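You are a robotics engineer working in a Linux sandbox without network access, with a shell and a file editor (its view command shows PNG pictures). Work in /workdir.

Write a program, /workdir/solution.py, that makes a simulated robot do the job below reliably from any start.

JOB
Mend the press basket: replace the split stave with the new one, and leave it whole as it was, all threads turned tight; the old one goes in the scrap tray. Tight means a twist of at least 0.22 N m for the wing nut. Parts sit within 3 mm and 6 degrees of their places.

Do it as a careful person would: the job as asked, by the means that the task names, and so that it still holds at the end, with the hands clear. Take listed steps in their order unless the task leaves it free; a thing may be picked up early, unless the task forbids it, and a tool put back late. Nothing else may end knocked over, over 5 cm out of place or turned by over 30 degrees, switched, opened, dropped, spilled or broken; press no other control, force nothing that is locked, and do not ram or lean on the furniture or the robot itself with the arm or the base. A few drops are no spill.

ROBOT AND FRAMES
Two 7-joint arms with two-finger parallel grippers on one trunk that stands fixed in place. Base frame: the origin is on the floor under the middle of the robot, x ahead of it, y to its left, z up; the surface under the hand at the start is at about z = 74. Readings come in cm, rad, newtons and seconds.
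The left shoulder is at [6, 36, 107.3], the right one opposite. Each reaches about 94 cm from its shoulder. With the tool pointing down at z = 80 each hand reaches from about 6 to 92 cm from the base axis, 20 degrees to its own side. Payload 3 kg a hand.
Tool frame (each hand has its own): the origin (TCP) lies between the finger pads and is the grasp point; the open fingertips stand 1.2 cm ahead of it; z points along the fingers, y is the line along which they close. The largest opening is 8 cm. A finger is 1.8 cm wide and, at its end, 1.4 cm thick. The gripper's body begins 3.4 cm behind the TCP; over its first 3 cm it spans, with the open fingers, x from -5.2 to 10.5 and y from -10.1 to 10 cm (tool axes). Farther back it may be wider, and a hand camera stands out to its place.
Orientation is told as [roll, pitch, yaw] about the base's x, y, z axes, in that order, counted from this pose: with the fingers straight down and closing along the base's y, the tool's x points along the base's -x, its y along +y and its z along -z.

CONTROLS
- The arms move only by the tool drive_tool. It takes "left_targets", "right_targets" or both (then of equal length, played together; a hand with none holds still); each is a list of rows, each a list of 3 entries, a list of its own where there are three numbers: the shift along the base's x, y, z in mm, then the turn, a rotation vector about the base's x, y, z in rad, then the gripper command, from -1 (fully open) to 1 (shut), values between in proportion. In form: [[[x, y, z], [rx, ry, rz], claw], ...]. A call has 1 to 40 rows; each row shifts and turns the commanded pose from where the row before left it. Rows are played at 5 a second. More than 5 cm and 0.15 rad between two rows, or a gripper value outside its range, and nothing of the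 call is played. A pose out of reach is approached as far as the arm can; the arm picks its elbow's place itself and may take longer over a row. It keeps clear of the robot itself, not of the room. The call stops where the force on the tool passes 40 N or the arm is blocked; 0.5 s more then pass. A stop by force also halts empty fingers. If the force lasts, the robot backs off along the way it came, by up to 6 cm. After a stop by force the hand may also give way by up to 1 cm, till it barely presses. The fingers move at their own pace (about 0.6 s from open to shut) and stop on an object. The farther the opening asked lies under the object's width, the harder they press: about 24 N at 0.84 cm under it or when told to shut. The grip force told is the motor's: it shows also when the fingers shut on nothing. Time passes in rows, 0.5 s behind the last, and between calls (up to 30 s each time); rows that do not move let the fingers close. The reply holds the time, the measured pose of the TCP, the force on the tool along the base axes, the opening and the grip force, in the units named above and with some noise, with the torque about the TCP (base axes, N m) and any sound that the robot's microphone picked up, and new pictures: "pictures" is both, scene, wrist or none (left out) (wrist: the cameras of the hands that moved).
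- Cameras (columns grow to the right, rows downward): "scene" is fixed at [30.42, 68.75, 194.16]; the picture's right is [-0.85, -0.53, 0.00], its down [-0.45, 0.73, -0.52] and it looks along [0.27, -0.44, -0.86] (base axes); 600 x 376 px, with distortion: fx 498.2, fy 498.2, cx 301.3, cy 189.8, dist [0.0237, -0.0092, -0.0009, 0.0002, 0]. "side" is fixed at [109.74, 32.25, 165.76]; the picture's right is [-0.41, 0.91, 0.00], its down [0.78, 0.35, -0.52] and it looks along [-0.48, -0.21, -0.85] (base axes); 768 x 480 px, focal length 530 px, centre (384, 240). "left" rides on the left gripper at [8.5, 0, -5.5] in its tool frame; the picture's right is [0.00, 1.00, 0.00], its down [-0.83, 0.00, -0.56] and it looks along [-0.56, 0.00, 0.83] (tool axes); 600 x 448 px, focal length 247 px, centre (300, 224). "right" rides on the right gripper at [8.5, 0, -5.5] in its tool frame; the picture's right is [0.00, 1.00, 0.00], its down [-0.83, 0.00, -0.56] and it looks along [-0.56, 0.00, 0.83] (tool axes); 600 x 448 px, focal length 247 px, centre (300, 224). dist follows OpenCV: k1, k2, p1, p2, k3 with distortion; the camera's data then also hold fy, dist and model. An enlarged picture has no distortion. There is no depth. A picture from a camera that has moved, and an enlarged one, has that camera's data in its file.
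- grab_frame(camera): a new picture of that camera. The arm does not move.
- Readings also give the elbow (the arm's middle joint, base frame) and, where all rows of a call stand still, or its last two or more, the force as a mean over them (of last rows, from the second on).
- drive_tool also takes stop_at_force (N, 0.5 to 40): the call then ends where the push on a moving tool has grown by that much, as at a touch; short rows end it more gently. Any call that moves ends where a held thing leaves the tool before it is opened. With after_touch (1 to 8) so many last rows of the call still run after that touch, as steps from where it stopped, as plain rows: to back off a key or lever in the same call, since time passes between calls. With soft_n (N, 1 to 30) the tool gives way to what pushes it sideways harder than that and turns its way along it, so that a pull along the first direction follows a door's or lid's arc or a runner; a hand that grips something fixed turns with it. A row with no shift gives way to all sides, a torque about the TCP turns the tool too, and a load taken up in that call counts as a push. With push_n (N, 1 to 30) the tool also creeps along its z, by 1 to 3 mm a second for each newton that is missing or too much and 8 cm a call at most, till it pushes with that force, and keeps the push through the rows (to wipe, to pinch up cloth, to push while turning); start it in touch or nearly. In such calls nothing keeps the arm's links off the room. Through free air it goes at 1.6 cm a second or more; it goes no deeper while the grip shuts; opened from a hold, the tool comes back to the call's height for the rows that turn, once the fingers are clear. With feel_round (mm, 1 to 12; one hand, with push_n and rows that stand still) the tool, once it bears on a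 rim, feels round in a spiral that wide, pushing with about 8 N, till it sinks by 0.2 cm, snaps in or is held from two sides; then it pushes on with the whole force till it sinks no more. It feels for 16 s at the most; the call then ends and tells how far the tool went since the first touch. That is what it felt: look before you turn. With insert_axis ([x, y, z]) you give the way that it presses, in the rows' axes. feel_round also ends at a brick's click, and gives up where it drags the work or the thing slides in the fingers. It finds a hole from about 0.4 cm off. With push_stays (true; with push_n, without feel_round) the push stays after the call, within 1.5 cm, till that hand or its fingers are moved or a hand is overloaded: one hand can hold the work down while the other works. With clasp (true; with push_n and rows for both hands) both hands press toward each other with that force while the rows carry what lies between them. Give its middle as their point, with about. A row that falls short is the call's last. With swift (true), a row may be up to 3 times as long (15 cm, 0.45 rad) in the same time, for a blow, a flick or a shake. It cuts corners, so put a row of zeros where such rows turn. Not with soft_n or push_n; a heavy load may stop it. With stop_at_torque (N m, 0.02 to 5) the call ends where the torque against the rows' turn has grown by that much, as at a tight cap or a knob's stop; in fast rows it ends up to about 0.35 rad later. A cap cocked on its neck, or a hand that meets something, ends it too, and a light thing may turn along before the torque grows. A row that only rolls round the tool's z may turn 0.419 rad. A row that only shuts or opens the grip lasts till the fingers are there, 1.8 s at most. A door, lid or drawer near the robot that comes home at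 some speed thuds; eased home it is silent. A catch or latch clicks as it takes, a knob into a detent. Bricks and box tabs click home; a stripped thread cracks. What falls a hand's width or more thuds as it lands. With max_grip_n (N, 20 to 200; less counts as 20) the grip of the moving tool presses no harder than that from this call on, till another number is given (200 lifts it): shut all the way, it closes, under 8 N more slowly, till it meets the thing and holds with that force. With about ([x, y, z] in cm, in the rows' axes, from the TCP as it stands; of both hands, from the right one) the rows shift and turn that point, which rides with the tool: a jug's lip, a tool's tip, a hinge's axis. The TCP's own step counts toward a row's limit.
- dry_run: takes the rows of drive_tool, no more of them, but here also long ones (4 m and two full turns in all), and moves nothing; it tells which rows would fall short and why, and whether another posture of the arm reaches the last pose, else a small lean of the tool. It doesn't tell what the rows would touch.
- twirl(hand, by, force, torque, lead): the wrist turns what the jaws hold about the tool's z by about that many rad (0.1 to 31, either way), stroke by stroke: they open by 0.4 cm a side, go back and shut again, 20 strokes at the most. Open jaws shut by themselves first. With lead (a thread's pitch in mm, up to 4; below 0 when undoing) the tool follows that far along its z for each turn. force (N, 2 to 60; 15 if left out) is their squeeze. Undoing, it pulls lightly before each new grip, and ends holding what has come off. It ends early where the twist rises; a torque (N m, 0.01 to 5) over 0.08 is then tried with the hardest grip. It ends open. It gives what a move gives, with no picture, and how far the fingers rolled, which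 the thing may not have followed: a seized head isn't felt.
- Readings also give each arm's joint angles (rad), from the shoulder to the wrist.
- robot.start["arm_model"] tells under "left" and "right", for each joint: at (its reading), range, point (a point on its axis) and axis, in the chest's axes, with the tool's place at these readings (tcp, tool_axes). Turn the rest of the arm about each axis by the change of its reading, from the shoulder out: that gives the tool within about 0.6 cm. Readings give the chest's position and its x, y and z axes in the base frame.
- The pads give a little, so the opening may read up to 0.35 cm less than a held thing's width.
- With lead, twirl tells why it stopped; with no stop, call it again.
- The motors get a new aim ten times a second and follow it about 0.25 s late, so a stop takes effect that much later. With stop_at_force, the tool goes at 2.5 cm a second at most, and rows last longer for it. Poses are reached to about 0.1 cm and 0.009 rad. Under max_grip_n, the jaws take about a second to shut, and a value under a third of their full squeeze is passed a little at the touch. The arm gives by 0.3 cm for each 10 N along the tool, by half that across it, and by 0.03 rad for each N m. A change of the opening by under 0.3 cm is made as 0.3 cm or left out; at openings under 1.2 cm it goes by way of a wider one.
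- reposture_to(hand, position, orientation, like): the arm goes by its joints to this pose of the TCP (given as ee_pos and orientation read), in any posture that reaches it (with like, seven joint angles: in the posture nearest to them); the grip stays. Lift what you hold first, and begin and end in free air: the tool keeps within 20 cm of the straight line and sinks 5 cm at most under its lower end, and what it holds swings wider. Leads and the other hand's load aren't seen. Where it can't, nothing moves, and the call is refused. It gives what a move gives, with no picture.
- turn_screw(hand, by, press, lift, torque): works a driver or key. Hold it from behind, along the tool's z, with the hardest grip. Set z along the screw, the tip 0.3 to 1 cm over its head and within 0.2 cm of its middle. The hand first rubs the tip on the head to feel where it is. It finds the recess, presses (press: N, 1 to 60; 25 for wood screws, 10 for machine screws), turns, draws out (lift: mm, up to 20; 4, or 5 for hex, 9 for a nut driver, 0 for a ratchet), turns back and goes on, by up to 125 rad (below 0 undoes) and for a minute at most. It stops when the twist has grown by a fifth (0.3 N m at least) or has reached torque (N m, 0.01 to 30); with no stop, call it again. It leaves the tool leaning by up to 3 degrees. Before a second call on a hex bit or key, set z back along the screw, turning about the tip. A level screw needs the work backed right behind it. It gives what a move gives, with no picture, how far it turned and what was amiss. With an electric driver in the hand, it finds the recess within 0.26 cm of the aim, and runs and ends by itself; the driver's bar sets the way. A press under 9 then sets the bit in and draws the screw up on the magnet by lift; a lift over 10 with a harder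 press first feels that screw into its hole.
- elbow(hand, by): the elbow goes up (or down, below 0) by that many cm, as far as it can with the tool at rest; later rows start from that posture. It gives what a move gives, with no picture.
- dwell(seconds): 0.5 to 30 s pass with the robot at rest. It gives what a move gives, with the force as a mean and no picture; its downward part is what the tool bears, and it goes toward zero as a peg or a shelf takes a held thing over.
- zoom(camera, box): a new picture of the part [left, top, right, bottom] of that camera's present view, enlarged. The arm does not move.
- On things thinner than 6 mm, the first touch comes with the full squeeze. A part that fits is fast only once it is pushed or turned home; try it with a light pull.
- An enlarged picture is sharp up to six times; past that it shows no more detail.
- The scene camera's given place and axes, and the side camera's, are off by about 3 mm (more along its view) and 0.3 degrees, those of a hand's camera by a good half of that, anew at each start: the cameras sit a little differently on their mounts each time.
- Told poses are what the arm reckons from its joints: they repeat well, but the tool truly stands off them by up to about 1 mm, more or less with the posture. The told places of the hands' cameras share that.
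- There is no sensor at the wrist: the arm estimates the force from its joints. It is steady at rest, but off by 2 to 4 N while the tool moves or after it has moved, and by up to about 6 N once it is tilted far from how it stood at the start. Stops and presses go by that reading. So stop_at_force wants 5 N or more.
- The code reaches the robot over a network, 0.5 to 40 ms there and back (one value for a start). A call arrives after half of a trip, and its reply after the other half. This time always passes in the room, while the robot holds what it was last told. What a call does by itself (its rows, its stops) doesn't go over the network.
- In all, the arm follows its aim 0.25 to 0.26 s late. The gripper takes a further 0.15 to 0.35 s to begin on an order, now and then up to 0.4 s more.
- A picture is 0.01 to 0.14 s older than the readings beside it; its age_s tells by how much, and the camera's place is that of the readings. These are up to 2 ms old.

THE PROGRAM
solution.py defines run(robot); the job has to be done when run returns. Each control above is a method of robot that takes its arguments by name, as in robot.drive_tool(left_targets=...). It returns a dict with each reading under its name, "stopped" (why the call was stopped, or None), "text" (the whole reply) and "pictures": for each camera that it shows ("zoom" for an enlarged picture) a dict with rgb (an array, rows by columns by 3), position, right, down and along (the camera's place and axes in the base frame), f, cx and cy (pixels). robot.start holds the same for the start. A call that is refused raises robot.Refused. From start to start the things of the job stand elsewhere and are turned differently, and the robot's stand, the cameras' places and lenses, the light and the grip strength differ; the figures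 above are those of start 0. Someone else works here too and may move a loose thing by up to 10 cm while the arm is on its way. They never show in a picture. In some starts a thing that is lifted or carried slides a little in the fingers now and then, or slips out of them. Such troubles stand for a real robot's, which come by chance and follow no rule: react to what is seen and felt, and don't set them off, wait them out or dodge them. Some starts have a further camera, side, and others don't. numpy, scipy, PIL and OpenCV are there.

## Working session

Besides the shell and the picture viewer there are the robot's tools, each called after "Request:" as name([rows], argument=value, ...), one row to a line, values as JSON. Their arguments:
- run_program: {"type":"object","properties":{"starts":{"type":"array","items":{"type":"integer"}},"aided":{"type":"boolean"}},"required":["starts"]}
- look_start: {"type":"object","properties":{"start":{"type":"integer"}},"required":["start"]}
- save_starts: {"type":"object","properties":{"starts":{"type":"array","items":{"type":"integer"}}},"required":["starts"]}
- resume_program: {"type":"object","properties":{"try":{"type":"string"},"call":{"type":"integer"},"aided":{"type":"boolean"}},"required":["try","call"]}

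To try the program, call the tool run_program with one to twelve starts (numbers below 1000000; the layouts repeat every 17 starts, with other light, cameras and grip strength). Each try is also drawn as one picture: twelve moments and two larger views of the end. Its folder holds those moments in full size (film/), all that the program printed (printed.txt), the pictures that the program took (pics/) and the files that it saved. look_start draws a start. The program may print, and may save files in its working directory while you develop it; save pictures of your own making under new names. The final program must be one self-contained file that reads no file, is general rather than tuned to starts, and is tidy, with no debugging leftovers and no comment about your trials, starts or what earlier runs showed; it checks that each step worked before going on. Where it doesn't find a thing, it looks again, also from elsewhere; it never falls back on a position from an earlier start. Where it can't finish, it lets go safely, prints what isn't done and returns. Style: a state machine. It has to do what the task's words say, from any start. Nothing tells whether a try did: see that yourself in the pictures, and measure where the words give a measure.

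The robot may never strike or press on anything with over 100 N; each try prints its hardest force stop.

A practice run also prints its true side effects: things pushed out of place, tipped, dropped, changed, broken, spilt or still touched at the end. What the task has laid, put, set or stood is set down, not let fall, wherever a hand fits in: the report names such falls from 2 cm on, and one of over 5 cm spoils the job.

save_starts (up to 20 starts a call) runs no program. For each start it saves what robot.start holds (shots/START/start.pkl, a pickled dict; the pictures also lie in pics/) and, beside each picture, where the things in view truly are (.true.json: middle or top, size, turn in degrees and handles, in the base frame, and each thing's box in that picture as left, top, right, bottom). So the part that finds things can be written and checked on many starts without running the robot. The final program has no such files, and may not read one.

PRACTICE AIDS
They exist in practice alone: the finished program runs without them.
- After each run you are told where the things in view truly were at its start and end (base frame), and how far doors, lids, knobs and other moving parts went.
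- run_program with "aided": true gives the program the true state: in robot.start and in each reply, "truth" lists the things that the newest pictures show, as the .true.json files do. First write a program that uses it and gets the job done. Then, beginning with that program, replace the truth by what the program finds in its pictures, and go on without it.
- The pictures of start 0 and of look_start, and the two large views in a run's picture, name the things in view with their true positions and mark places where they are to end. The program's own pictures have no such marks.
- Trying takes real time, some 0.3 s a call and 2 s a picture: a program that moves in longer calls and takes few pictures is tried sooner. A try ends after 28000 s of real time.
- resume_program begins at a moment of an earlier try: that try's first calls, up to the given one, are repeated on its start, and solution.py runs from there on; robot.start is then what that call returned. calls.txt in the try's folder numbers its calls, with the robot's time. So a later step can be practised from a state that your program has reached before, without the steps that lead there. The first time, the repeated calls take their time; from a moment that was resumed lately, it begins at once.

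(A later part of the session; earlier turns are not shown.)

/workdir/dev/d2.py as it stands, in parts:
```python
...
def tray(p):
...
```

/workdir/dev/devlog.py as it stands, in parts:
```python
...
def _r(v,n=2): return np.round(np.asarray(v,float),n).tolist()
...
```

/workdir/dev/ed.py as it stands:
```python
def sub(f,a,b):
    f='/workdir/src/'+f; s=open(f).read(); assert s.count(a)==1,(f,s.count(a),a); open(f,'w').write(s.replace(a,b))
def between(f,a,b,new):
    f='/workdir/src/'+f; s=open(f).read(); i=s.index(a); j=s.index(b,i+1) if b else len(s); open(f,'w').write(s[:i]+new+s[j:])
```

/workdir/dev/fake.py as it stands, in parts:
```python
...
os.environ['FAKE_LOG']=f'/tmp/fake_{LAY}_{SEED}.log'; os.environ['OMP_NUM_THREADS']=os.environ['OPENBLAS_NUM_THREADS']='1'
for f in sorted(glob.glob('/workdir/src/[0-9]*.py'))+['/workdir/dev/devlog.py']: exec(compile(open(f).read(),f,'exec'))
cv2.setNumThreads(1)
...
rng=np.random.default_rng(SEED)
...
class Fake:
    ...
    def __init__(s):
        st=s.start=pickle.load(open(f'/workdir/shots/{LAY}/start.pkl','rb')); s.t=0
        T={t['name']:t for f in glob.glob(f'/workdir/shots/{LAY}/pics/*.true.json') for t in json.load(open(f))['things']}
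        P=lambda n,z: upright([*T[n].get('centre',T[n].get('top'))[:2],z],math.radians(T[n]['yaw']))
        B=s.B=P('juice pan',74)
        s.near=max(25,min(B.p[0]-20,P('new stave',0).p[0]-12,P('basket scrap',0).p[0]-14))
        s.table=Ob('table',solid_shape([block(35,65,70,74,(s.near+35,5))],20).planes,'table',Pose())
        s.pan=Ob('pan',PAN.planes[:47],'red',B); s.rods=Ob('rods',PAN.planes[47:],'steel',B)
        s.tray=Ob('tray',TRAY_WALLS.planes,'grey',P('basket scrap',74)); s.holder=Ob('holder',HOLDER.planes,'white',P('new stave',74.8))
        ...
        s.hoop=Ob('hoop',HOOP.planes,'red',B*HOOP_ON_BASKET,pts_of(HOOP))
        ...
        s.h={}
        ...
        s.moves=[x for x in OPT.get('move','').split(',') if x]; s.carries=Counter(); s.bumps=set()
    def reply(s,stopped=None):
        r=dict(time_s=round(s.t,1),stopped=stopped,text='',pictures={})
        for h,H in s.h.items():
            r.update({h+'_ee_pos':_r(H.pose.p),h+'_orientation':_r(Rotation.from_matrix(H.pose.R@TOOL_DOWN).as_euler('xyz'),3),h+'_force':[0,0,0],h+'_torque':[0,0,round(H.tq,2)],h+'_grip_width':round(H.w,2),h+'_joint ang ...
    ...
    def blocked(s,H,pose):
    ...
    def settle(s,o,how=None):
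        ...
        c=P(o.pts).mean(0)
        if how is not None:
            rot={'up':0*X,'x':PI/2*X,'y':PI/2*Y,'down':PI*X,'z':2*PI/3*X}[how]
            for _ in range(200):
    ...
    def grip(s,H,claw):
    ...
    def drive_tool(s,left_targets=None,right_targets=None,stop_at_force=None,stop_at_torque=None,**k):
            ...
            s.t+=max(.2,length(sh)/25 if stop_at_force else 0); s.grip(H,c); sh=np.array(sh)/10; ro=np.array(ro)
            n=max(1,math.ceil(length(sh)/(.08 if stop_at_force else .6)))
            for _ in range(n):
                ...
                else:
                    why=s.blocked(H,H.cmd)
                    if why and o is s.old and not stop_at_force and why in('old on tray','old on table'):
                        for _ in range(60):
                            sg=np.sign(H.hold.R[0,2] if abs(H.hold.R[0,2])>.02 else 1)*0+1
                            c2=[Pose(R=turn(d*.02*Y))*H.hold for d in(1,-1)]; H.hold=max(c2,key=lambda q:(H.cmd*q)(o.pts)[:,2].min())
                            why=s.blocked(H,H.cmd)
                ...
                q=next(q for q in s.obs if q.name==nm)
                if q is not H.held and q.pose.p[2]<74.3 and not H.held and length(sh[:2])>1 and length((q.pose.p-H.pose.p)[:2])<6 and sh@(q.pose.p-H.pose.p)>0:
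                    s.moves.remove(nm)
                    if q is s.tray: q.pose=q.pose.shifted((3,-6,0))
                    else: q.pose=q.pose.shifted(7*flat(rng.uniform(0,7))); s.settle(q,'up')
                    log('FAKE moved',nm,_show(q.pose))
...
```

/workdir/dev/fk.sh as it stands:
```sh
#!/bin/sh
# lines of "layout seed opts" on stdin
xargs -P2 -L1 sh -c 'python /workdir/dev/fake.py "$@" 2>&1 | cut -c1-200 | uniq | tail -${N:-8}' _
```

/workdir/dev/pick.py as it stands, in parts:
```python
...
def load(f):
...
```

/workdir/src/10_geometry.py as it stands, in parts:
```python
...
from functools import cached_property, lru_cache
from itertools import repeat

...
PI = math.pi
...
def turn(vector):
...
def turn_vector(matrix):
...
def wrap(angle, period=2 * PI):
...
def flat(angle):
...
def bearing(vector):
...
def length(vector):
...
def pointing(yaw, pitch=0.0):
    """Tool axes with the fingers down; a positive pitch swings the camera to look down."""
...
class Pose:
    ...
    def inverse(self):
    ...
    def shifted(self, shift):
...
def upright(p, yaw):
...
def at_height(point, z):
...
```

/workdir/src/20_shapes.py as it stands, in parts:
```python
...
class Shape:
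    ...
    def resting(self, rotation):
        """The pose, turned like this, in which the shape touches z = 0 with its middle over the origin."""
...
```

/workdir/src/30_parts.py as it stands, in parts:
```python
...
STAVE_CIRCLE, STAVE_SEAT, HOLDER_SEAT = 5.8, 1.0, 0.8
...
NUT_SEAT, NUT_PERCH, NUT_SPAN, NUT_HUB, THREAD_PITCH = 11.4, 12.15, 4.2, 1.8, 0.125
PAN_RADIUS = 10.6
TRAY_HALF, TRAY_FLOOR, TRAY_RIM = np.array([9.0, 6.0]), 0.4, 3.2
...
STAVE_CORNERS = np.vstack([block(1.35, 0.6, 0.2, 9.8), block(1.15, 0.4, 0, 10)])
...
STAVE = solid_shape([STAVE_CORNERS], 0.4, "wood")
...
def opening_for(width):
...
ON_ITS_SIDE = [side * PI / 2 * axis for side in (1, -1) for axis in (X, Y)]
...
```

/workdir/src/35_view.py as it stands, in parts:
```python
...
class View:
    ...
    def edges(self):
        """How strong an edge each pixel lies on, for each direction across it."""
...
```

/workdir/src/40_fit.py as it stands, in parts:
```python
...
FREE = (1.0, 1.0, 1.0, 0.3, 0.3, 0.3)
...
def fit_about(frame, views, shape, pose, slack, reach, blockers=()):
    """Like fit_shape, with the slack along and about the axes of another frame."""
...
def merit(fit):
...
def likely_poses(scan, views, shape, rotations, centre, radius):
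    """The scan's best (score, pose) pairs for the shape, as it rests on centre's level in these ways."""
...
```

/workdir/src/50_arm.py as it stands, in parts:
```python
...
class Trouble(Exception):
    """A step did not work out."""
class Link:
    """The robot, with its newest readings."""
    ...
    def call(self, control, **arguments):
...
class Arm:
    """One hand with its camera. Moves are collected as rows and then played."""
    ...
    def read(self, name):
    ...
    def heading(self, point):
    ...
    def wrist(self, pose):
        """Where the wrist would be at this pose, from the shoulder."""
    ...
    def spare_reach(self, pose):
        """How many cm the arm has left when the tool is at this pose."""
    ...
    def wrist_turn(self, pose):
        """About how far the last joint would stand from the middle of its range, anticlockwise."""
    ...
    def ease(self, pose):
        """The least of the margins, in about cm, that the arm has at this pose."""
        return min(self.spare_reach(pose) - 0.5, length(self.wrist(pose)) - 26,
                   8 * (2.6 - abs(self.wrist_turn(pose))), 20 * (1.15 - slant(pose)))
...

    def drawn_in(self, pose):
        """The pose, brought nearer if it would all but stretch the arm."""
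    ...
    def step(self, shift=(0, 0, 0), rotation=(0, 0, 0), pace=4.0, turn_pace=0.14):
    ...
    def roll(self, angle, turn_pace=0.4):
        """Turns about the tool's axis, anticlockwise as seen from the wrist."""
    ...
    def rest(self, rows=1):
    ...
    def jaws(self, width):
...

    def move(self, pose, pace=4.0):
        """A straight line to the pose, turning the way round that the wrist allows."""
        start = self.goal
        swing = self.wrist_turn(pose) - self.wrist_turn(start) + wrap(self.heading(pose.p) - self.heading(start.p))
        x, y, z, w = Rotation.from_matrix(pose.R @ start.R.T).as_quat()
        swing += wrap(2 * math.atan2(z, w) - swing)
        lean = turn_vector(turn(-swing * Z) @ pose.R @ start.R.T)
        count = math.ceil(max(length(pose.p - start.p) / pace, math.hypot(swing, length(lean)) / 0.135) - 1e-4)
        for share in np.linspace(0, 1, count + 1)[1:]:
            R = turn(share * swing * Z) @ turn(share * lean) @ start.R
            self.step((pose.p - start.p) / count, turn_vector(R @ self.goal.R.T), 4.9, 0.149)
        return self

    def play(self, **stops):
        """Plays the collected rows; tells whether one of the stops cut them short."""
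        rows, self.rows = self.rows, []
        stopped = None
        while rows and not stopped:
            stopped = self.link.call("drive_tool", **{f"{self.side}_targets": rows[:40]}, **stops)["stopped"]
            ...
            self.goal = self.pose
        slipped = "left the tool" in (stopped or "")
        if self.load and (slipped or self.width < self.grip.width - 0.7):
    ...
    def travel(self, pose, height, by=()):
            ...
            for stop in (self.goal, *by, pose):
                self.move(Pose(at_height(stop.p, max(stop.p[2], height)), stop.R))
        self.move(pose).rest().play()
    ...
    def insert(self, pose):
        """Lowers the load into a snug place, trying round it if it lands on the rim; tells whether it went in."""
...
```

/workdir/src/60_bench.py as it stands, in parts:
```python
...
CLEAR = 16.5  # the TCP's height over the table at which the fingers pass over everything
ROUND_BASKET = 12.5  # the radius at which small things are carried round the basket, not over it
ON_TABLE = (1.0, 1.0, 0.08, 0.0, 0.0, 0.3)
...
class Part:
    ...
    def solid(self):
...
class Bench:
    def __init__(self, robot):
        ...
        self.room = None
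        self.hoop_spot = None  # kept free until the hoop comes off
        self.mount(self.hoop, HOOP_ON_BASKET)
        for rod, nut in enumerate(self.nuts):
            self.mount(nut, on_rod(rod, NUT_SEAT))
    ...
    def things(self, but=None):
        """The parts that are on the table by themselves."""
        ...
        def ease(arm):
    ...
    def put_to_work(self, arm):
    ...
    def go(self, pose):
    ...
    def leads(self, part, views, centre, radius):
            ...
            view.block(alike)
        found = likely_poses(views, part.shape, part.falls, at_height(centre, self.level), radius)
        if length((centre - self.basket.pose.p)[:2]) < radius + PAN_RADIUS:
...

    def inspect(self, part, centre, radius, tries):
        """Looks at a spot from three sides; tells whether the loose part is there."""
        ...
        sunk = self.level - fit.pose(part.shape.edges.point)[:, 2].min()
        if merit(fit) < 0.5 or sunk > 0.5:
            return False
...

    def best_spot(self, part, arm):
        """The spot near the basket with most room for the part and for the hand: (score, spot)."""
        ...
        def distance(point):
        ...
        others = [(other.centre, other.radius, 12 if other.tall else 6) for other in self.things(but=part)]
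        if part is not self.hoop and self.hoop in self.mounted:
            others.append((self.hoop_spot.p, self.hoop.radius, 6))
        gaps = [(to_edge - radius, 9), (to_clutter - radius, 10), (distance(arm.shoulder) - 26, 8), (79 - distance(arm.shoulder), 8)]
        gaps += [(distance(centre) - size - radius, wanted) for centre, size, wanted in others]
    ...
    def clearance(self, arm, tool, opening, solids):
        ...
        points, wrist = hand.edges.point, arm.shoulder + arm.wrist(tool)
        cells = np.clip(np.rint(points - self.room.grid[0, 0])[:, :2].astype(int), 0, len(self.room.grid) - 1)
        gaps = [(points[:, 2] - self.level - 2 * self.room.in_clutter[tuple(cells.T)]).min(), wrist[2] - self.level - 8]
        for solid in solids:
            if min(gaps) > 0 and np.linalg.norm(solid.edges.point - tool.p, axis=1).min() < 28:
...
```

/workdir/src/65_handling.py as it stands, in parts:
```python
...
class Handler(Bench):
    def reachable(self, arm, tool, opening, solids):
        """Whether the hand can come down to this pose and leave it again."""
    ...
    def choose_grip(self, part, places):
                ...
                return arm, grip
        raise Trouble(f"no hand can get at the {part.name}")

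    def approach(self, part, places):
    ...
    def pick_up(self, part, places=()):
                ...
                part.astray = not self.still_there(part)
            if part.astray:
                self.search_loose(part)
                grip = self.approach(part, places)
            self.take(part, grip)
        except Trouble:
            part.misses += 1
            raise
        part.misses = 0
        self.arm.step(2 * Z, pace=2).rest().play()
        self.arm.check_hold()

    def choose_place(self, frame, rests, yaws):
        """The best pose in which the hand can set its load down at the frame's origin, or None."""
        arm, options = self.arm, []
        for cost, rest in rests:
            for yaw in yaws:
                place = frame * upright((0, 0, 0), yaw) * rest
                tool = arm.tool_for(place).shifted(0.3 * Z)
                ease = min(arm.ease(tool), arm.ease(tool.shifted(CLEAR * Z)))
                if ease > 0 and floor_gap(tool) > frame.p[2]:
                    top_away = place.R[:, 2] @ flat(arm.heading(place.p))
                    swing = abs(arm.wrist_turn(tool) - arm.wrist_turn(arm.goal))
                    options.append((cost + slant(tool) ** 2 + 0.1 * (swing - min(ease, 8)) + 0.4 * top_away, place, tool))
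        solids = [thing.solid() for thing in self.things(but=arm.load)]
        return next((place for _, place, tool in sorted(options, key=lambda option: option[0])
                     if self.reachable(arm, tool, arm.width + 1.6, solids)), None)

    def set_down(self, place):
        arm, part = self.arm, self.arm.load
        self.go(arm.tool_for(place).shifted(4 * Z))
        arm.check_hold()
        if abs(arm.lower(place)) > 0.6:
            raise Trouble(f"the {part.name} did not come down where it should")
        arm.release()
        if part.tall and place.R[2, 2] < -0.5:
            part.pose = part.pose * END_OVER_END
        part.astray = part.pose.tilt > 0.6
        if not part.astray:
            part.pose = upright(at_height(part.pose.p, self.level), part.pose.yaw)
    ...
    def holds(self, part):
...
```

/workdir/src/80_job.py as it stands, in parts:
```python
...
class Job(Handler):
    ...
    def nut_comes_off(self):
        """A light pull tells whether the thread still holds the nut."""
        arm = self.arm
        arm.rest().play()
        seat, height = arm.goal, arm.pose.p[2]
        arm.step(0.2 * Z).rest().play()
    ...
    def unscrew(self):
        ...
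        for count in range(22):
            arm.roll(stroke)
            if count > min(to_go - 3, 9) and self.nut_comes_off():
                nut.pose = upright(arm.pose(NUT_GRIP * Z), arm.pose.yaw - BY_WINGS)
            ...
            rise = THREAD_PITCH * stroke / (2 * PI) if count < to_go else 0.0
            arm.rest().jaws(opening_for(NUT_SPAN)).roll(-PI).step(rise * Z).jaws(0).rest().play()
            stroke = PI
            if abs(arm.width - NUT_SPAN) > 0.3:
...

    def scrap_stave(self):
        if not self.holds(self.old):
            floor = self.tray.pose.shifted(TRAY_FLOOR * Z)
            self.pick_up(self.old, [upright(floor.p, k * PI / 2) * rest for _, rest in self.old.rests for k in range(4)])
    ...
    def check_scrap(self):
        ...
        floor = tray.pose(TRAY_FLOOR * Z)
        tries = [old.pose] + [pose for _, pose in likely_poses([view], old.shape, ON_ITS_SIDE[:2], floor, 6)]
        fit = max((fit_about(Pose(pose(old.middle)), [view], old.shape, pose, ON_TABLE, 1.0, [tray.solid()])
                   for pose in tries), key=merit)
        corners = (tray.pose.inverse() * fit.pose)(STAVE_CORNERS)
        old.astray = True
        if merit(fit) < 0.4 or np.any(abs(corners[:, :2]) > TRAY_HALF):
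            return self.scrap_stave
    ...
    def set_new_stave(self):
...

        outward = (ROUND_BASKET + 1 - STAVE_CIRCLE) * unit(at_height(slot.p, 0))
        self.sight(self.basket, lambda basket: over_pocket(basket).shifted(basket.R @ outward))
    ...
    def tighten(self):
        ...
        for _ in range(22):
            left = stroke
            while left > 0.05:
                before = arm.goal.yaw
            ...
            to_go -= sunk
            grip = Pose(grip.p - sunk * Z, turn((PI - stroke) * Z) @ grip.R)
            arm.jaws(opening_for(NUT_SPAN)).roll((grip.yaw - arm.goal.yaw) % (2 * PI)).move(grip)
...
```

```bash
cd /workdir && cat > /tmp/e1.py <<'EOF'
import sys; sys.path.insert(0,'/workdir/dev')
from ed import *
f='50_arm.py'
sub(f,"length(self.wrist(pose)) - 26,","length(self.wrist(pose)) - 23,")
between(f,"    def drawn_in(","    # Rows",'''    def drawn_in(self, pose, spare=3.0):
        """The pose, brought nearer if it would leave the arm less reach than this."""
        for _ in range(4):
            pose = pose.shifted(min(0, self.spare_reach(pose) - spare) * flat(self.heading(pose.p)))
        return pose

''')
between(f,"    def move(","    def play(",'''    def move(self, pose, pace=4.0):
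        """A line to the pose, as straight as the reach allows, turning the way round that the wrist allows."""
        start = self.goal
        swing = self.wrist_turn(pose) - self.wrist_turn(start) + wrap(self.heading(pose.p) - self.heading(start.p))
        x, y, z, w = Rotation.from_matrix(pose.R @ start.R.T).as_quat()
        swing += wrap(2 * math.atan2(z, w) - swing)
        lean = turn_vector(turn(-swing * Z) @ pose.R @ start.R.T)
        count = math.ceil(max(length(pose.p - start.p) / pace, math.hypot(swing, length(lean)) / 0.135) - 1e-4)
        spare = min(1.5, self.spare_reach(start), self.spare_reach(pose))
        for share in np.linspace(0, 1, count + 1)[1:]:
            R = turn(share * swing * Z) @ turn(share * lean) @ start.R
            between = self.drawn_in(Pose(start.p + share * (pose.p - start.p), R), spare)
            self.step(between.p - self.goal.p, turn_vector(R @ self.goal.R.T), 4.9, 0.149)
        return self

''')
between(f,"        stopped = None\n","        slipped =",'''        stopped, stretched = None, False
        while rows and not (stopped or stretched):
            reply = self.link.call("drive_tool", **{f"{self.side}_targets": rows[:40]}, **stops)
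            stopped, stretched, rows = reply["stopped"], "out of reach" in reply["text"], rows[40:]
        miss = self.goal.inverse() * self.pose
        short = length(miss.p) > 1.0 or length(turn_vector(miss.R)) > 0.08
        if stopped or stretched or short:
            self.goal = self.pose
''')
sub(f,"                self.move(Pose(at_height(stop.p, max(stop.p[2], height)), stop.R))",
"""                raised = Pose(at_height(stop.p, max(stop.p[2], height)), stop.R)
                self.move(self.drawn_in(raised, 1.0 if stop in by else 0.1))""")
f='60_bench.py'
between(f,"        found = likely_poses(views, part.shape, part.falls, at","    def inspect(",'''        levels = [(part.falls, at_height(centre, self.level), radius)]
        if length((centre - self.basket.pose.p)[:2]) < radius + PAN_RADIUS:
            levels.append((part.falls[:2], self.basket.pose(NUT_SEAT * Z), PAN_RADIUS))
        fits = []
        for scan in (scan_colours, scan_edges):
            found = [lead for level in levels for lead in likely_poses(scan, views, part.shape, *level)]
            for _, pose in sorted(found, key=lambda lead: -lead[0])[:6]:
                fits.append(fit_about(Pose(pose(part.middle)), views, part.shape, pose, FREE, 1.0))
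        return [fit.pose for fit in sorted(fits, key=merit, reverse=True)]

''')
sub(f,"if merit(fit) < 0.5 or sunk > 0.5:","if merit(fit) < 0.58 or sunk > 0.5:")
sub(f,"(distance(arm.shoulder) - 26, 8)","(distance(arm.shoulder) - 32, 8)")
f='80_job.py'
sub(f,"likely_poses([view], old.shape, ON_ITS_SIDE[:2], floor, 6)]","likely_poses(scan_colours, [view], old.shape, ON_ITS_SIDE[:2], floor, 6)]")
EOF
python /tmp/e1.py; grep -A7 "== check_scrap" runs/012_start{4,5,6,7,8,9,10,11}/log.txt | grep -v "^--" | grep -c . ; for s in 4 5 6 7 8 9 10 11; do grep -A12 "== check_scrap" runs/012_start$s/log.txt | grep "fit_about" | awk '{printf "%s %s %s sup %s | ", $3,$4,$7,$11} END{print ""}'; grep -A3 "== check_scrap" runs/012_start$s/log.txt | grep -o "('split stave[^)]*)"; done
```

```text
64
[81.81, -15.12, 123.6 sup 0.96 | [71.14, -12.9, 37.9 sup 0.15 | [76.92, -6.37, 33.5 sup 0.49 | [81.8, -15.12, 123.6 sup 0.95 | [75.45, -19.06, 117.1 sup 0.22 | 
('split stave', [79.1, -10.9, 75.7], -23.0, 90)
[66.55, -30.2, 75.6 sup 0.92 | [67.27, -30.39, 165.4 sup 0.57 | [58.29, -27.82, 83.6 sup 0.25 | [66.55, -30.2, 75.6 sup 0.92 | [60.34, -25.39, 74.7 sup 0.37 | 
('split stave', [67.8, -25.4, 75.7], 44.0, 90)
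[79.22, -28.72, -101.4 sup 0.83 | [71.49, -33.44, 153.2 sup 0.33 | [69.49, -33.58, 81.5 sup 0.20 | [71.35, -34.86, 63.2 sup 0.37 | [77.24, -38.52, 78.6 sup 0.83 | 
('split stave', [78.4, -33.6, 75.7], 135.0, 90)
[60.87, -16.16, -94.1 sup 0.90 | [60.38, -30.67, 174.7 sup 0.32 | [51.73, -24.22, 86.6 sup 0.26 | [60.15, -26.13, 85.9 sup 0.90 | [60.12, -30.46, 88.0 sup 0.39 | 
('split stave', [60.6, -21.1, 75.7], -74.0, 90)
[74.11, -11.71, -85.0 sup 0.88 | [65.87, -16.28, 93.3 sup 0.23 | [66.31, -20.65, 92.7 sup 0.32 | [74.98, -21.67, 95.0 sup 0.88 | [68.74, -15.98, 78.3 sup 0.30 | 
('split stave', [74.5, -16.8, 75.7], 173.0, 90)
[65.13, -23.86, -71.8 sup 0.98 | [58.96, -28.0, 16.1 sup 0.26 | [59.54, -35.0, 107.4 sup 0.20 | [68.25, -33.36, 108.2 sup 0.97 | [61.86, -36.43, 108.6 sup 0.40 | 
('split stave', [66.8, -28.6, 75.7], -75.0, 90)
[74.25, -21.35, -104.2 sup 0.77 | [66.32, -24.46, 146.2 sup 0.18 | [66.64, -34.95, 133.4 sup 0.17 | [71.79, -31.05, 75.8 sup 0.84 | [67.29, -25.04, 60.6 sup 0.42 | 
('split stave', [73.0, -26.2, 75.7], 163.0, 90)
[72.7, -30.09, 81.9 sup 0.88 | [72.26, -28.43, 79.3 sup 0.39 | [74.77, -20.28, -6.9 sup 0.50 | [72.7, -30.09, 82.0 sup 0.90 | [66.12, -25.88, 82.1 sup 0.25 | 
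('split stave', [73.5, -25.2, 75.7], 81.0, 90)
```

```bash
cd /workdir && cat > /tmp/e2.py <<'EOF'
import sys; sys.path.insert(0,'/workdir/dev')
from ed import *
f='80_job.py'
between(f,"            arm.roll(stroke)\n","            if count >","""            start = arm.pose
            arm.roll(stroke).rest().play()
""")
sub(f,"""            arm.rest().jaws(opening_for(NUT_SPAN)).roll(-PI).step(rise * Z).jaws(0).rest().play()
""","""            axis = at_height((start.p + arm.pose.p) / 2, arm.goal.p[2] + rise)
            arm.jaws(opening_for(NUT_SPAN)).roll(-PI).step(axis - arm.goal.p).jaws(0).rest().play()
""")
sub(f,"""        arm = self.arm
        arm.rest().play()
        seat, height""","""        arm = self.arm
        seat, height""")
sub(f,"            left = stroke\n","            start, left = arm.pose, stroke\n")
sub(f,"""            grip = Pose(grip.p - sunk * Z, turn""","""            grip = Pose(at_height((start.p + arm.pose.p) / 2, grip.p[2] - sunk), turn""")
sub(f,"likely_poses(scan_colours, [view]","likely_poses(scan_edges, [view]")
sub(f,"if merit(fit) < 0.4 or np.any","if merit(fit) < 0.6 or np.any")
EOF
python /tmp/e2.py; sed -n '/def nut_comes_off/,/def park_nut/p' src/80_job.py; grep -h -B3 -A3 "nut_comes_off True" runs/012_start{5,7,9}/log.txt | cut -c1-120 | grep -v "^--\|==\|free_spot" | head -30
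```

```text
    def nut_comes_off(self):
        """A light pull tells whether the thread still holds the nut."""
        arm = self.arm
        seat, height = arm.goal, arm.pose.p[2]
        arm.step(0.2 * Z).rest().play()
        if arm.pose.p[2] - height > 0.11 and not arm.step(1.4 * Z, pace=0.25).play(stop_at_force=8):
            return True
        arm.move(seat).play()
        return False

    def unscrew(self):
        nut = self.nut
        if nut not in self.mounted:
            return self.park_nut
        arm = self.take_hand((self.basket.pose * self.mounted[nut]).p)
        if nut in self.tight:
            arm.pinch(self.sight_nut(BY_HUB, -0.9), NUT_HUB, nut.name, opening_for(NUT_SPAN))
            seized = arm.roll(1.7, 0.2).rest().play(stop_at_torque=1.1)
            self.let_nut_go(BY_HUB)
            if seized:
                raise Trouble("the wing nut does not turn")
            self.tight.remove(nut)
        arm.pinch(self.sight_nut(BY_WINGS, -1.0), NUT_SPAN, nut.name)
        to_go = (NUT_PERCH - self.mounted[nut].p[2]) / THREAD_PITCH * 2
        stroke = PI / 2 - arm.wrist_turn(arm.goal)
        for count in range(22):
            start = arm.pose
            arm.roll(stroke).rest().play()
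            if count > min(to_go - 3, 9) and self.nut_comes_off():
                nut.pose = upright(arm.pose(NUT_GRIP * Z), arm.pose.yaw - BY_WINGS)
                arm.carry(nut, nut.grips[0])
                self.unmount(nut)
                return self.park_nut
            rise = THREAD_PITCH * stroke / (2 * PI) if count < to_go else 0.0
            axis = at_height((start.p + arm.pose.p) / 2, arm.goal.p[2] + rise)
            arm.jaws(opening_for(NUT_SPAN)).roll(-PI).step(axis - arm.goal.p).jaws(0).rest().play()
            stroke = PI
            if abs(arm.width - NUT_SPAN) > 0.3:
                raise Trouble("the wing nut did not follow the fingers")
        raise Trouble("the wing nut does not come off")

    def park_nut(self):
#50 l t 120.8 [76.58, 10.8, 87.92] [-0.004, -0.002, 0.452] F [4.8, 0.5, 1.1] T -0.08 w 4.11 q7 0.787   
#51 l t 121.7 [76.58, 10.78, 88.12] [-0.004, -0.002, 0.452] F [5.0, 1.1, 0.2] T -0.05 w 4.11 q7 0.787   
#52 l t 123.4 [76.52, 10.76, 89.49] [-0.003, 0.0, 0.443] F [0.0, 0.0, 0.5] T 0.15 w 4.11 q7 0.78 {'stop_at_force': 8}  
      -> nut_comes_off True  0.0s
#97 l t 243.6 [67.76, -3.96, 87.88] [-0.009, 0.002, 0.211] F [0.4, -0.1, 1.9] T -0.07 w 4.11 q7 0.787   
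#98 l t 244.4 [67.75, -3.95, 88.07] [-0.009, 0.002, 0.209] F [0.8, -0.2, 0.9] T -0.17 w 4.11 q7 0.785   
#99 l t 246.2 [67.74, -3.92, 89.45] [-0.009, 0.002, 0.209] F [-0.2, -0.8, -0.2] T 0.11 w 4.11 q7 0.785 {'stop_at_force':
      -> nut_comes_off True  0.0s
#46 l t 117.4 [62.89, 18.69, 88.0] [-0.002, -0.002, 0.487] F [-4.2, 1.0, -0.3] T -0.02 w 4.13 q7 0.749   
#47 l t 118.3 [62.89, 18.72, 88.19] [-0.002, -0.002, 0.485] F [-5.3, -0.3, -0.9] T -0.04 w 4.13 q7 0.747   
#48 l t 120.0 [62.94, 18.66, 89.59] [-0.003, -0.004, 0.485] F [-1.4, 0.5, -0.5] T -0.1 w 4.13 q7 0.75 {'stop_at_force': 
      -> nut_comes_off True  0.0s
#94 l t 245.1 [61.25, 1.52, 88.06] [-0.009, 0.002, 0.232] F [-3.5, -1.4, -0.8] T 0.0 w 4.1 q7 0.766   
#95 l t 246.0 [61.25, 1.54, 88.22] [-0.009, 0.002, 0.232] F [-3.4, -0.9, -1.0] T -0.02 w 4.1 q7 0.766   
#96 l t 247.7 [61.41, 1.54, 89.69] [-0.009, 0.0, 0.227] F [-0.6, -0.9, -0.6] T -0.1 w 4.1 q7 0.763 {'stop_at_force': 8} 
      -> nut_comes_off True  0.0s
#54 l t 132.3 [66.87, -3.77, 87.7] [0.002, 0.005, 0.216] F [0.8, 2.6, -0.9] T 0.04 w 4.2 q7 0.819   
#55 l t 133.2 [66.86, -3.8, 87.93] [0.0, 0.005, 0.216] F [1.1, 1.7, -1.7] T 0.02 w 4.2 q7 0.819   
#56 l t 134.9 [66.8, -3.91, 89.31] [0.0, 0.005, 0.208] F [-0.4, -0.6, -1.3] T 0.0 w 4.2 q7 0.812 {'stop_at_force': 8}  
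      -> nut_comes_off True  0.0s
#101 l t 252.4 [64.8, 13.34, 87.75] [0.003, -0.002, 0.424] F [2.0, 0.6, -0.7] T 0.09 w 4.23 q7 0.766   
#102 l t 253.3 [64.79, 13.34, 87.97] [0.004, -0.004, 0.42] F [0.8, 1.2, -2.4] T 0.05 w 4.23 q7 0.764   
#103 l t 255.0 [64.74, 13.26, 89.3] [0.004, -0.001, 0.415] F [-0.3, -1.2, -2.2] T 0.13 w 4.23 q7 0.761 {'stop_at_force':
      -> nut_comes_off True  0.0s
```

```bash
cd /workdir && cat > /tmp/e3.py <<'EOF'
import sys; sys.path.insert(0,'/workdir/dev')
from ed import *
f='65_handling.py'
sub(f,'''        raise Trouble(f"no hand can get at the {part.name}")
''','''        if part.astray:
            self.drag_clear(part)
        part.astray = True
        raise Trouble(f"no hand could get at the {part.name}")

    def best_pull(self, part, solids):
        """The shift over the table that brings a part furthest into the open and runs it into nothing."""
        points = part.pose(part.shape.edges.point)

        def gap(shift):
            return min(solid.distance(points + shift).min() for solid in solids)

        def openness(shift):
            cells = self.cells(points + shift)
            return min(gap(shift), self.room.to_clutter[cells].min(), self.room.to_edge[cells].min() - 3)

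        pulls = [far * flat(k * PI / 6) for far in (4, 8) for k in range(12)]
        pulls = [pull for pull in pulls if min(gap(share * pull) for share in (0.2, 0.5, 1)) > min(gap(0), 0) - 0.15]
        return max(pulls, key=openness, default=None)

    def drag_clear(self, part):
        """Draws a part that no hand can grip into the open, under the tips of the shut fingers."""
        solids = [thing.solid() for thing in self.things(but=part)]
        pull = self.best_pull(part, solids)
        if pull is None:
            return
        tools = [Pose(part.centre + 1.7 * Z, pointing(k * PI / 6, pitch)) for pitch in (0, 0.35, -0.35) for k in range(12)]
        for tool, arm in product(tools, self.arms):
            ends = (tool, tool.shifted(pull))
            if all(arm.ease(end) > 1 and self.reachable(arm, end, 0, solids) for end in ends):
                self.put_to_work(arm).jaws(0)
                self.go(tool.shifted(4 * Z))
                if arm.move(Pose(at_height(tool.p, self.level + 1.5), tool.R), 0.4).play(stop_at_force=6):
                    arm.step(-0.2 * Z).play()
                arm.step(pull, pace=0.5).play(stop_at_force=10)
                part.pose = part.pose.shifted(at_height(arm.pose.p - tool.p, 0))
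                return
''')
sub(f,'''            raise Trouble(f"the {part.name} did not come down where it should")''','''            self.taken_spots.append(place.p)
            raise Trouble(f"the {part.name} did not come down where it should")''')
sub('10_geometry.py','from itertools import repeat','from itertools import product, repeat')
f='60_bench.py'
sub(f,"        self.hoop_spot = None  # kept free until the hoop comes off\n","        self.hoop_spot = None  # kept free until the hoop comes off\n        self.taken_spots = []  # where a part came down on something unforeseen\n")
sub(f,"        if part is not self.hoop and self.hoop in self.mounted:","        others += [(spot, 3, 6) for spot in self.taken_spots]\n        if part is not self.hoop and self.hoop in self.mounted:")
sub(f,'''        cells = np.clip(np.rint(points - self.room.grid[0, 0])[:, :2].astype(int), 0, len(self.room.grid) - 1)
        gaps = [(points[:, 2] - self.level - 2 * self.room.in_clutter[tuple(cells.T)]).min(), wrist[2] - self.level - 8]
''','''        gaps = [(points[:, 2] - self.level - 2 * self.room.in_clutter[self.cells(points)]).min(), wrist[2] - self.level - 8]
''')
sub(f,'''    def best_spot(''','''    def cells(self, points):
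        """Where the points lie in the room's maps."""
        return tuple(np.clip(np.rint(points - self.room.grid[0, 0])[:, :2].astype(int), 0, len(self.room.grid) - 1).T)

    def best_spot(''')
sub(f,"ROUND_BASKET = 12.5 ","ROUND_BASKET = 14.0 ")
f='80_job.py'
sub(f,'''    def scrap_stave(self):
        if not self.holds(self.old):
''','''    def in_tray(self, stave):
        corners = (self.tray.pose.inverse() * stave)(STAVE_CORNERS)
        return np.all(abs(corners[:, :2]) < TRAY_HALF) and corners[:, 2].min() < TRAY_FLOOR + 0.5

    def scrap_stave(self):
        if not self.holds(self.old):
            if self.old.misses >= 2 and self.in_tray(self.old.pose):
                return self.check_scrap
''')
sub(f,'''        corners = (tray.pose.inverse() * fit.pose)(STAVE_CORNERS)
''','')
sub(f,"or np.any(abs(corners[:, :2]) > TRAY_HALF):","or not self.in_tray(fit.pose):")
sub(f,"(ROUND_BASKET + 1 - STAVE_CIRCLE)","(ROUND_BASKET - STAVE_CIRCLE)")
EOF
python /tmp/e3.py
python - <<'EOF'
import re
f='/workdir/dev/fake.py'; s=open(f).read()
def sub(a,b):
    global s
    assert s.count(a)==1,a; s=s.replace(a,b)
sub("        B=s.B=P('juice pan',74)\n","""        if 'jitter' in OPT:
            c=np.array([*T['juice pan']['centre'][:2],0]) if 'centre' in T['juice pan'] else np.array([*T['juice pan']['top'][:2],0])
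            G=upright(c+[*rng.uniform(-1,1,2)*(2,4),0],rng.uniform(-.15,.15))*Pose(-c); P0=P
            J={n:upright([*rng.uniform(-2,2,2),0],rng.uniform(-.3,.3)) for n in T}; J['juice pan']=Pose()
            P=lambda n,z: G*P0(n,z)*J['juice pan' if n=='split stave' else n]
        B=s.B=P('juice pan',74)
        s.arms={h:Arm(Link(s),h) for h in('left','right')}
""")
sub("    def reply(s,stopped=None):","    def reply(s,stopped=None,text=''):")
sub("stopped=stopped,text='',pictures={})\n        for h,H","stopped=stopped,text=text,pictures={})\n        for h,H")
sub("            n=max(1,math.ceil(length(sh)/(.08","""            nxt=Pose(H.cmd.p+sh,turn(ro)@H.cmd.R); A=s.arms[h]
            if A.spare_reach(nxt)<-.1 or length(A.wrist(nxt))<20 or abs(A.wrist_turn(nxt))>2.9:
                print('REACH',h,round(s.t),_r(nxt.p),_r([A.spare_reach(nxt),A.wrist_turn(nxt)])); return s.reply(None,'out of reach')
            n=max(1,math.ceil(length(sh)/(.08""")
sub("                    why=s.blocked(H,H.cmd)\n                    if why and o is s.old","""                    why=s.blocked(H,H.cmd)
                    if why and not o and H.w<.1 and abs(sh[2])<1e-6:
                        q=next((q for q in s.obs if q.pts is not None and why=='fingers on '+q.name and length(q.pose.p-H.pose.p)<12),None)
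                        if q: q.pose=q.pose.shifted(sh/n); H.pose=H.pose.shifted(sh/n); continue
                    if why and o is s.old""")
sub("if q is s.tray: q.pose=q.pose.shifted((3,-6,0))","if q is s.tray: q.pose=q.pose.shifted((3,-6,0))\n                    elif q is s.holder: q.pose=s.new.pose=q.pose*upright((5,-6,0),.3)")
sub("q.pose.p[2]<74.3 and not H.held","q.pose.p[2]<74.9 and (q is s.tray or not H.held)")
sub("        if how is not None:\n","""        if how=='hug':
            a=bearing(c-s.B.p); o.pose=upright(s.B.p+(11.3 if sh is STAVE else 11.9)*flat(a),a+(PI/2 if sh is STAVE else 0))*sh.resting(PI/2*Y if sh is STAVE else PI/2*X); return
        if how=='tray':
            o.pose=s.tray.pose*upright((0,4.7,.4),0)*sh.resting(PI/2*Y); return
        if how is not None:
""")
open(f,'w').write(s)
EOF
dev/build.sh; (for l in 4 12 13 14 15 16; do echo "$l 1"; done) | dev/fk.sh
```

```text
RESULT 4 1 {} OK sim 543 real 25
RESULT 12 1 {} OK sim 532 real 26
RESULT 13 1 {} OK sim 545 real 24
RESULT 14 1 {} OK sim 532 real 25
RESULT 15 1 {} OK sim 547 real 25
RESULT 16 1 {} OK sim 553 real 24
```

```bash
cd /workdir && sed -i "s#glob.glob('/workdir/src/\[0-9\]\*.py')#glob.glob(os.environ.get('SRC','/workdir/src')+'/[0-9]*.py')#" dev/fake.py && (for l in 4 13; do echo "$l 1"; done) | SRC=/workdir/old/src_v2 N=4 dev/fk.sh; (for l in 0 1 2 3 5 6 7 8 9 10 11; do echo "$l 1"; done; for l in 0 1 2 3 4 5 6 7 8 9 10 11 12 13 14 15 16; do echo "$l $((l+20)) jitter=1"; done) | dev/fk.sh
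```

```text
Not done: the split stave is not in the scrap tray; the new stave is not in the basket; not both wing nuts are tight
REACH left 202 [81.73, 5.87, 90.5] [-0.89, 1.61]
park: the left arm fell short of its pose
RESULT 4 1 {} FAIL [False, False, True, False, np.False_] sim 210 real 10
REACH right 324 [79.91, -16.04, 94.99] [-0.46, -1.5]
scrap_stave: the right arm fell short of its pose
Not done: the split stave is not in the scrap tray; the new stave is not in the basket; the hoop is not on the basket; not both wing nuts are tight
RESULT 13 1 {} FAIL [False, False, False, False, np.False_] sim 338 real 25
RESULT 0 1 {} OK sim 562 real 23
RESULT 1 1 {} OK sim 571 real 25
RESULT 2 1 {} OK sim 557 real 26
RESULT 3 1 {} OK sim 564 real 25
RESULT 6 1 {} OK sim 551 real 25
RESULT 5 1 {} OK sim 543 real 27
RESULT 7 1 {} OK sim 540 real 24
RESULT 8 1 {} OK sim 540 real 24
RESULT 9 1 {} OK sim 528 real 23
RESULT 10 1 {} OK sim 535 real 25
RESULT 11 1 {} OK sim 530 real 24
RESULT 0 20 {'jitter': '1'} OK sim 555 real 22
RESULT 1 21 {'jitter': '1'} OK sim 558 real 26
RESULT 2 22 {'jitter': '1'} OK sim 574 real 26
RESULT 3 23 {'jitter': '1'} OK sim 552 real 21
RESULT 4 24 {'jitter': '1'} OK sim 539 real 24
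REACH left 46 [71.6, -4.67, 110.03] [-0.39, 1.79]
recover: the left arm fell short of its pose
REACH left 47 [71.6, -4.67, 110.03] [-0.39, 1.79]
recover: the left arm fell short of its pose
REACH left 48 [71.6, -4.67, 110.03] [-0.39, 1.79]
recover: the left arm fell short of its pose
Not done: the split stave is not in the scrap tray; the new stave is not in the basket
RESULT 6 26 {'jitter': '1'} FAIL [False, False, True, False, np.False_] sim 53 real 4
RESULT 5 25 {'jitter': '1'} OK sim 549 real 25
RESULT 7 27 {'jitter': '1'} OK sim 554 real 27
Not done: the split stave is not in the scrap tray; the new stave is not in the basket; the hoop is not on the basket; not both wing nuts are tight
RESULT 8 28 {'jitter': '1'} FAIL [False, False, False, False, np.False_] sim 430 real 27
RESULT 9 29 {'jitter': '1'} OK sim 530 real 25
RESULT 10 30 {'jitter': '1'} OK sim 545 real 24
RESULT 11 31 {'jitter': '1'} OK sim 541 real 27
RESULT 12 32 {'jitter': '1'} OK sim 524 real 22
CONTACT old on card 350
scrap_stave: the right arm was stopped: the force (old on card)
CONTACT old on card 377
scrap_stave: the right arm was stopped: the force (old on card)
CONTACT old on card 387
scrap_stave: the right arm was stopped: the force (old on card)
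Not done: the split stave is not in the scrap tray; the new stave is not in the basket; the hoop is not on the basket; not both wing nuts are tight
RESULT 13 33 {'jitter': '1'} FAIL [False, False, False, False, np.False_] sim 401 real 23
RESULT 14 34 {'jitter': '1'} OK sim 533 real 25
RESULT 15 35 {'jitter': '1'} OK sim 553 real 24
RESULT 16 36 {'jitter': '1'} OK sim 556 real 26
```

```bash
cd /workdir && grep -v "^      fit\|best_fit" /tmp/fake_6_26.log | cut -c1-150 | sed -n 1,32p; echo; grep -A30 -m1 "== pull_stave" /tmp/fake_8_28.log | grep -v "^      fit" | cut -c1-150; grep -m3 "fit_standing" /tmp/fake_8_28.log /tmp/fake_13_33.log;  grep -A22 -m1 "== pull_stave" /tmp/fake_13_33.log | grep -v "^      fit" | cut -c1-150
```

```text
== survey
#1 l t 1.7 [52.0, 24.0, 116.0] [0.0, 0.1, 0.0] F [0, 0, 0] T 0.0 w 8.0 q7 0   
#2 look survey_views f 247 []
#3 r t 3.2 [52.0, -24.0, 116.0] [0.0, 0.1, 0.0] F [0, 0, 0] T 0.0 w 8.0 q7 0   
#4 look survey_views f 247 []
== unscrew
#5 r t 5.3 [36.0, -45.0, 112.03] [0.0, 0.0, 0.0] F [0, 0, 0] T 0.0 w 8.0 q7 0   
== calibrate
#6 l t 8.2 [71.6, -4.67, 95.03] [0.0, 0.0, -0.555] F [0, 0, 0] T 0.0 w 8.0 q7 0   
#7 look sight f 296 []
#8 l t 9.9 [71.6, -4.67, 95.03] [0.0, 0.0, -1.855] F [0, 0, 0] T 0.0 w 8.0 q7 0   
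#9 look turned_views f 280 []
#10 l t 12.0 [71.6, -4.67, 95.03] [0.0, 0.0, 0.445] F [0, 0, 0] T 0.0 w 8.0 q7 0   
#11 look turned_views f 286 []
!! unscrew a pose is out of the left arm's reach
== recover
#12 l t 13.5 [71.6, -4.67, 99.53] [0.0, 0.0, 0.445] F [0, 0, 0] T 0.0 w 8.0 q7 0   
== unscrew
!! unscrew a pose is out of the left arm's reach
== recover
#13 l t 15.0 [71.6, -4.67, 104.03] [0.0, 0.0, 0.445] F [0, 0, 0] T 0.0 w 8.0 q7 0   
== unscrew
!! unscrew a pose is out of the left arm's reach
== recover
#14 l t 16.5 [71.6, -4.67, 108.53] [0.0, 0.0, 0.445] F [0, 0, 0] T 0.0 w 8.0 q7 0   
== unscrew
!! unscrew a pose is out of the left arm's reach
== recover
#15 l t 17.6 [71.6, -4.67, 108.53] [0.0, 0.0, 0.445] F [0, 0, 0] T 0.0 w 8.0 q7 0   ['out of reach']
!! recover the left arm fell short of its pose
== recover
#16 l t 18.7 [71.6, -4.67, 108.53] [0.0, 0.0, 0.445] F [0, 0, 0] T 0.0 w 8.0 q7 0   ['out of reach']

== pull_stave
#116 l t 224.4 [66.73, 19.72, 90.41] [0.0, -0.0, -1.299] F [0, 0, 0] T 0 w 3.85 q7 0   
#117 look sight f 247 []
      best_fit measure_on_basket [66.72, 19.72, 75.01] yaw -74.4 tilt 0.1 sup 0.87 n 61  0.0s
      -> measure_stave [0.87; 0.01]  0.0s
#118 l t 225.3 [66.72, 19.71, 90.41] [-0.0, 0.001, -1.298] F [0, 0, 0] T 0 w 3.4 q7 0   
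#119 l t 228.6 [66.72, 19.71, 83.91] [-0.0, 0.001, -1.298] F [0, 0, 0] T 0 w 3.4 q7 0 {'stop_at_force': 9}  
#120 l t 230.1 [66.72, 19.71, 83.91] [-0.0, 0.001, -1.298] F [0, 0, 0] T 0 w 1.15 q7 0   
#121 l t 232.0 [66.72, 19.71, 86.51] [-0.0, 0.001, -1.298] F [0, 0, 0] T 0 w 1.15 q7 0 {'stop_at_force': 12}  
== scrap_stave
#122 l t 235.5 [70.31, -6.66, 95.0] [0.0, -0.0, -0.585] F [0, 0, 0] T 0 w 1.15 q7 0   
#123 look sight f 570 []
#124 look check_hold f 436 []
      -> check_hold True ([-0.02, -0.02, 8.91], [0.0, -0.001, 0.001]) 0.3s
== park
      -> free_spot [81.0, 42.0, 74.0] yaw 0.0 tilt 0.0  0.0s
      -> choose_place [81.0, 42.0, 74.0] yaw 0.0 tilt 0.0  0.1s
#125 l t 240.8 [80.99, 42.02, 86.92] [0.0, 0.001, 0.001] F [0, 0, 0] T 0 w 1.15 q7 0   
#126 look check_hold f 436 []
      -> check_hold True ([-0.01, -0.02, 8.92], [0.0, -0.001, 0.001]) 0.1s
#127 l t 241.5 [80.99, 42.02, 86.92] [0.0, 0.001, 0.001] F [0, 0, 0] T 0 w 1.15 q7 0   
#128 l t 243.4 [80.99, 42.02, 83.72] [0.0, 0.001, 0.001] F [0, 0, 0] T 0 w 1.15 q7 0 {'stop_at_force': 8}  
#129 l t 245.1 [80.99, 42.02, 82.91] [0.0, 0.001, 0.001] F [0, 0, 0] T 0 w 1.15 q7 0 {'stop_at_force': 6} stopped: the force (old on table) 
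      -> lower -0.01  0.1s
#130 l t 246.6 [80.99, 42.02, 87.41] [0.0, 0.001, 0.001] F [0, 0, 0] T 0 w 2.75 q7 0   
/tmp/fake_8_28.log:      fit_standing pick_out [72.3, 21.27, 74.02] yaw 105.7 tilt 0.0 sup 0.78 n 2947  2.5s
/tmp/fake_8_28.log:      fit_standing pick_out [78.88, -12.35, 74.2] yaw 88.2 tilt 0.0 sup 0.97 n 419  0.3s
/tmp/fake_8_28.log:      fit_standing pick_out [64.86, 39.99, 74.82] yaw 124.8 tilt 0.0 sup 0.85 n 293  0.5s
/tmp/fake_13_33.log:      fit_standing pick_out [58.88, -0.75, 74.0] yaw 95.0 tilt 0.0 sup 0.78 n 3039  2.4s
/tmp/fake_13_33.log:      fit_standing pick_out [85.96, -10.88, 74.05] yaw 62.3 tilt 0.0 sup 0.76 n 380  0.3s
/tmp/fake_13_33.log:      fit_standing pick_out [64.76, 25.04, 74.81] yaw 89.5 tilt 0.0 sup 0.85 n 495  0.5s
== pull_stave
#127 r t 241.8 [53.1, -1.26, 90.41] [0.0, -0.0, 1.658] F [0, 0, 0] T 0 w 3.85 q7 0   
#128 look sight f 247 []
      best_fit measure_on_basket [53.1, -1.25, 75.0] yaw -84.9 tilt 0.0 sup 0.88 n 61  0.0s
      -> measure_stave [0.88; 0.0]  0.0s
#129 r t 242.7 [53.11, -1.25, 90.41] [0.001, -0.0, 1.659] F [0, 0, 0] T 0 w 3.4 q7 0   
#130 r t 246.0 [53.1, -1.25, 83.91] [0.001, -0.0, 1.659] F [0, 0, 0] T 0 w 3.4 q7 0 {'stop_at_force': 9}  
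#131 r t 247.5 [53.1, -1.25, 83.91] [0.001, -0.0, 1.659] F [0, 0, 0] T 0 w 1.15 q7 0   
#132 r t 249.4 [53.1, -1.25, 86.51] [0.001, -0.0, 1.659] F [0, 0, 0] T 0 w 1.15 q7 0 {'stop_at_force': 12}  
== scrap_stave
#133 r t 256.1 [79.67, -12.85, 95.0] [0.0, -0.0, 0.304] F [0, 0, 0] T 0 w 1.15 q7 0   
#134 look sight f 533 []
#135 look check_hold f 436 []
      -> check_hold True ([-0.02, -0.03, 8.91], [-0.002, -0.0, 3.141]) 0.1s
#136 r t 260.8 [84.06, -11.46, 89.12] [0.001, 0.701, -1.797] F [0, 0, 0] T 0 w 1.15 q7 0  stopped: the force (old on card) 
!! scrap_stave the right arm was stopped: the force (old on card)
== recover
#137 r t 261.7 [84.06, -11.46, 90.5] [0.001, 0.701, -1.797] F [0, 0, 0] T 0 w 1.15 q7 0   
```

```bash
cd /workdir && python - <<'EOF'
import json,glob
for s in range(17):
    T={t['name']:t for f in glob.glob(f'shots/{s}/pics/*.true.json') for t in json.load(open(f))['things']}
    if s==0: print({k:(v.get('size')) for k,v in T.items()})
    c=lambda n:[round(x) for x in T[n].get('centre',T[n].get('top'))[:2]]+[round(T[n]['yaw'])] if n in T else None
    print(s,{n[:6]:c(n) for n in T if not any(k in n for k in('stave','nut','hoop','rod')) or n=='new stave'})
EOF
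```

```text
{'juice pan': [21.2, 21.2, 12.8], 'new stave': [2.7, 1.2, 10.0], 'stave': [2.7, 1.2, 10.0], 'top hoop': [19.4, 13.9, 1.6], 'wing nut': [4.2, 1.8, 2.4], 'split stave': [2.7, 1.2, 10.0], 'basket scrap': [17.4, 11.4]}
0 {'juice ': [70, 13, -108], 'new st': [62, 36, -88], 'basket': [69, -14, -53]}
1 {'juice ': [44, 3, -64], 'new st': [53, 23, -101], 'basket': [65, -25, -91]}
2 {'juice ': [65, 11, -48], 'new st': [49, 36, -99], 'basket': [64, -16, -86]}
3 {'juice ': [68, 12, -94], 'new st': [67, 33, -87], 'basket': [76, -13, -100]}
4 {'juice ': [79, 18, -76], 'new st': [82, 40, -87], 'basket': [79, -11, -57]}
5 {'juice ': [72, 3, -121], 'new st': [52, 21, -88], 'basket': [68, -26, -105]}
6 {'juice ': [74, -4, -119], 'new st': [74, 21, -50], 'basket': [80, -34, -117]}
7 {'juice ': [62, 10, -95], 'new st': [46, 29, -81], 'basket': [61, -20, -94]}
8 {'juice ': [71, 18, -79], 'new st': [63, 38, -61], 'basket': [76, -17, -100]}
9 {'juice ': [66, 5, -83], 'new st': [64, 23, -113], 'basket': [66, -27, -71]}
10 {'juice ': [70, 1, -93], 'new st': [67, 27, -114], 'basket': [75, -26, -119]}
11 {'juice ': [60, 6, -91], 'new st': [50, 26, -59], 'basket': [73, -27, -98]}
12 {'juice ': [49, 14, -85], 'new st': [49, 33, -73], 'basket': [46, -21, -83]}
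13 {'juice ': [59, -1, -92], 'new st': [68, 25, -87], 'basket': [82, -15, -118]}
14 {'juice ': [70, 7, -75], 'new st': [51, 21, -102], 'basket': [88, -23, -72]}
15 {'juice ': [55, 8, -76], 'new st': [62, 33, -58], 'basket': [82, -18, -94]}
16 {'juice ': [71, 5, -79], 'new st': [60, 24, -101], 'basket': [65, -31, -81]}
```

```bash
cd /workdir && python - <<'EOF'
import cv2,glob,numpy as np
ims=[cv2.imread(glob.glob(f'shots/{s}/pics/*scene.png')[0]) for s in (13,14,15,4)]
ims=[cv2.resize(i,(600,376)) for i in ims]
cv2.imwrite('dev/t.png',np.vstack([np.hstack(ims[:2]),np.hstack(ims[2:])]))
EOF
```

```text
(no output)
```

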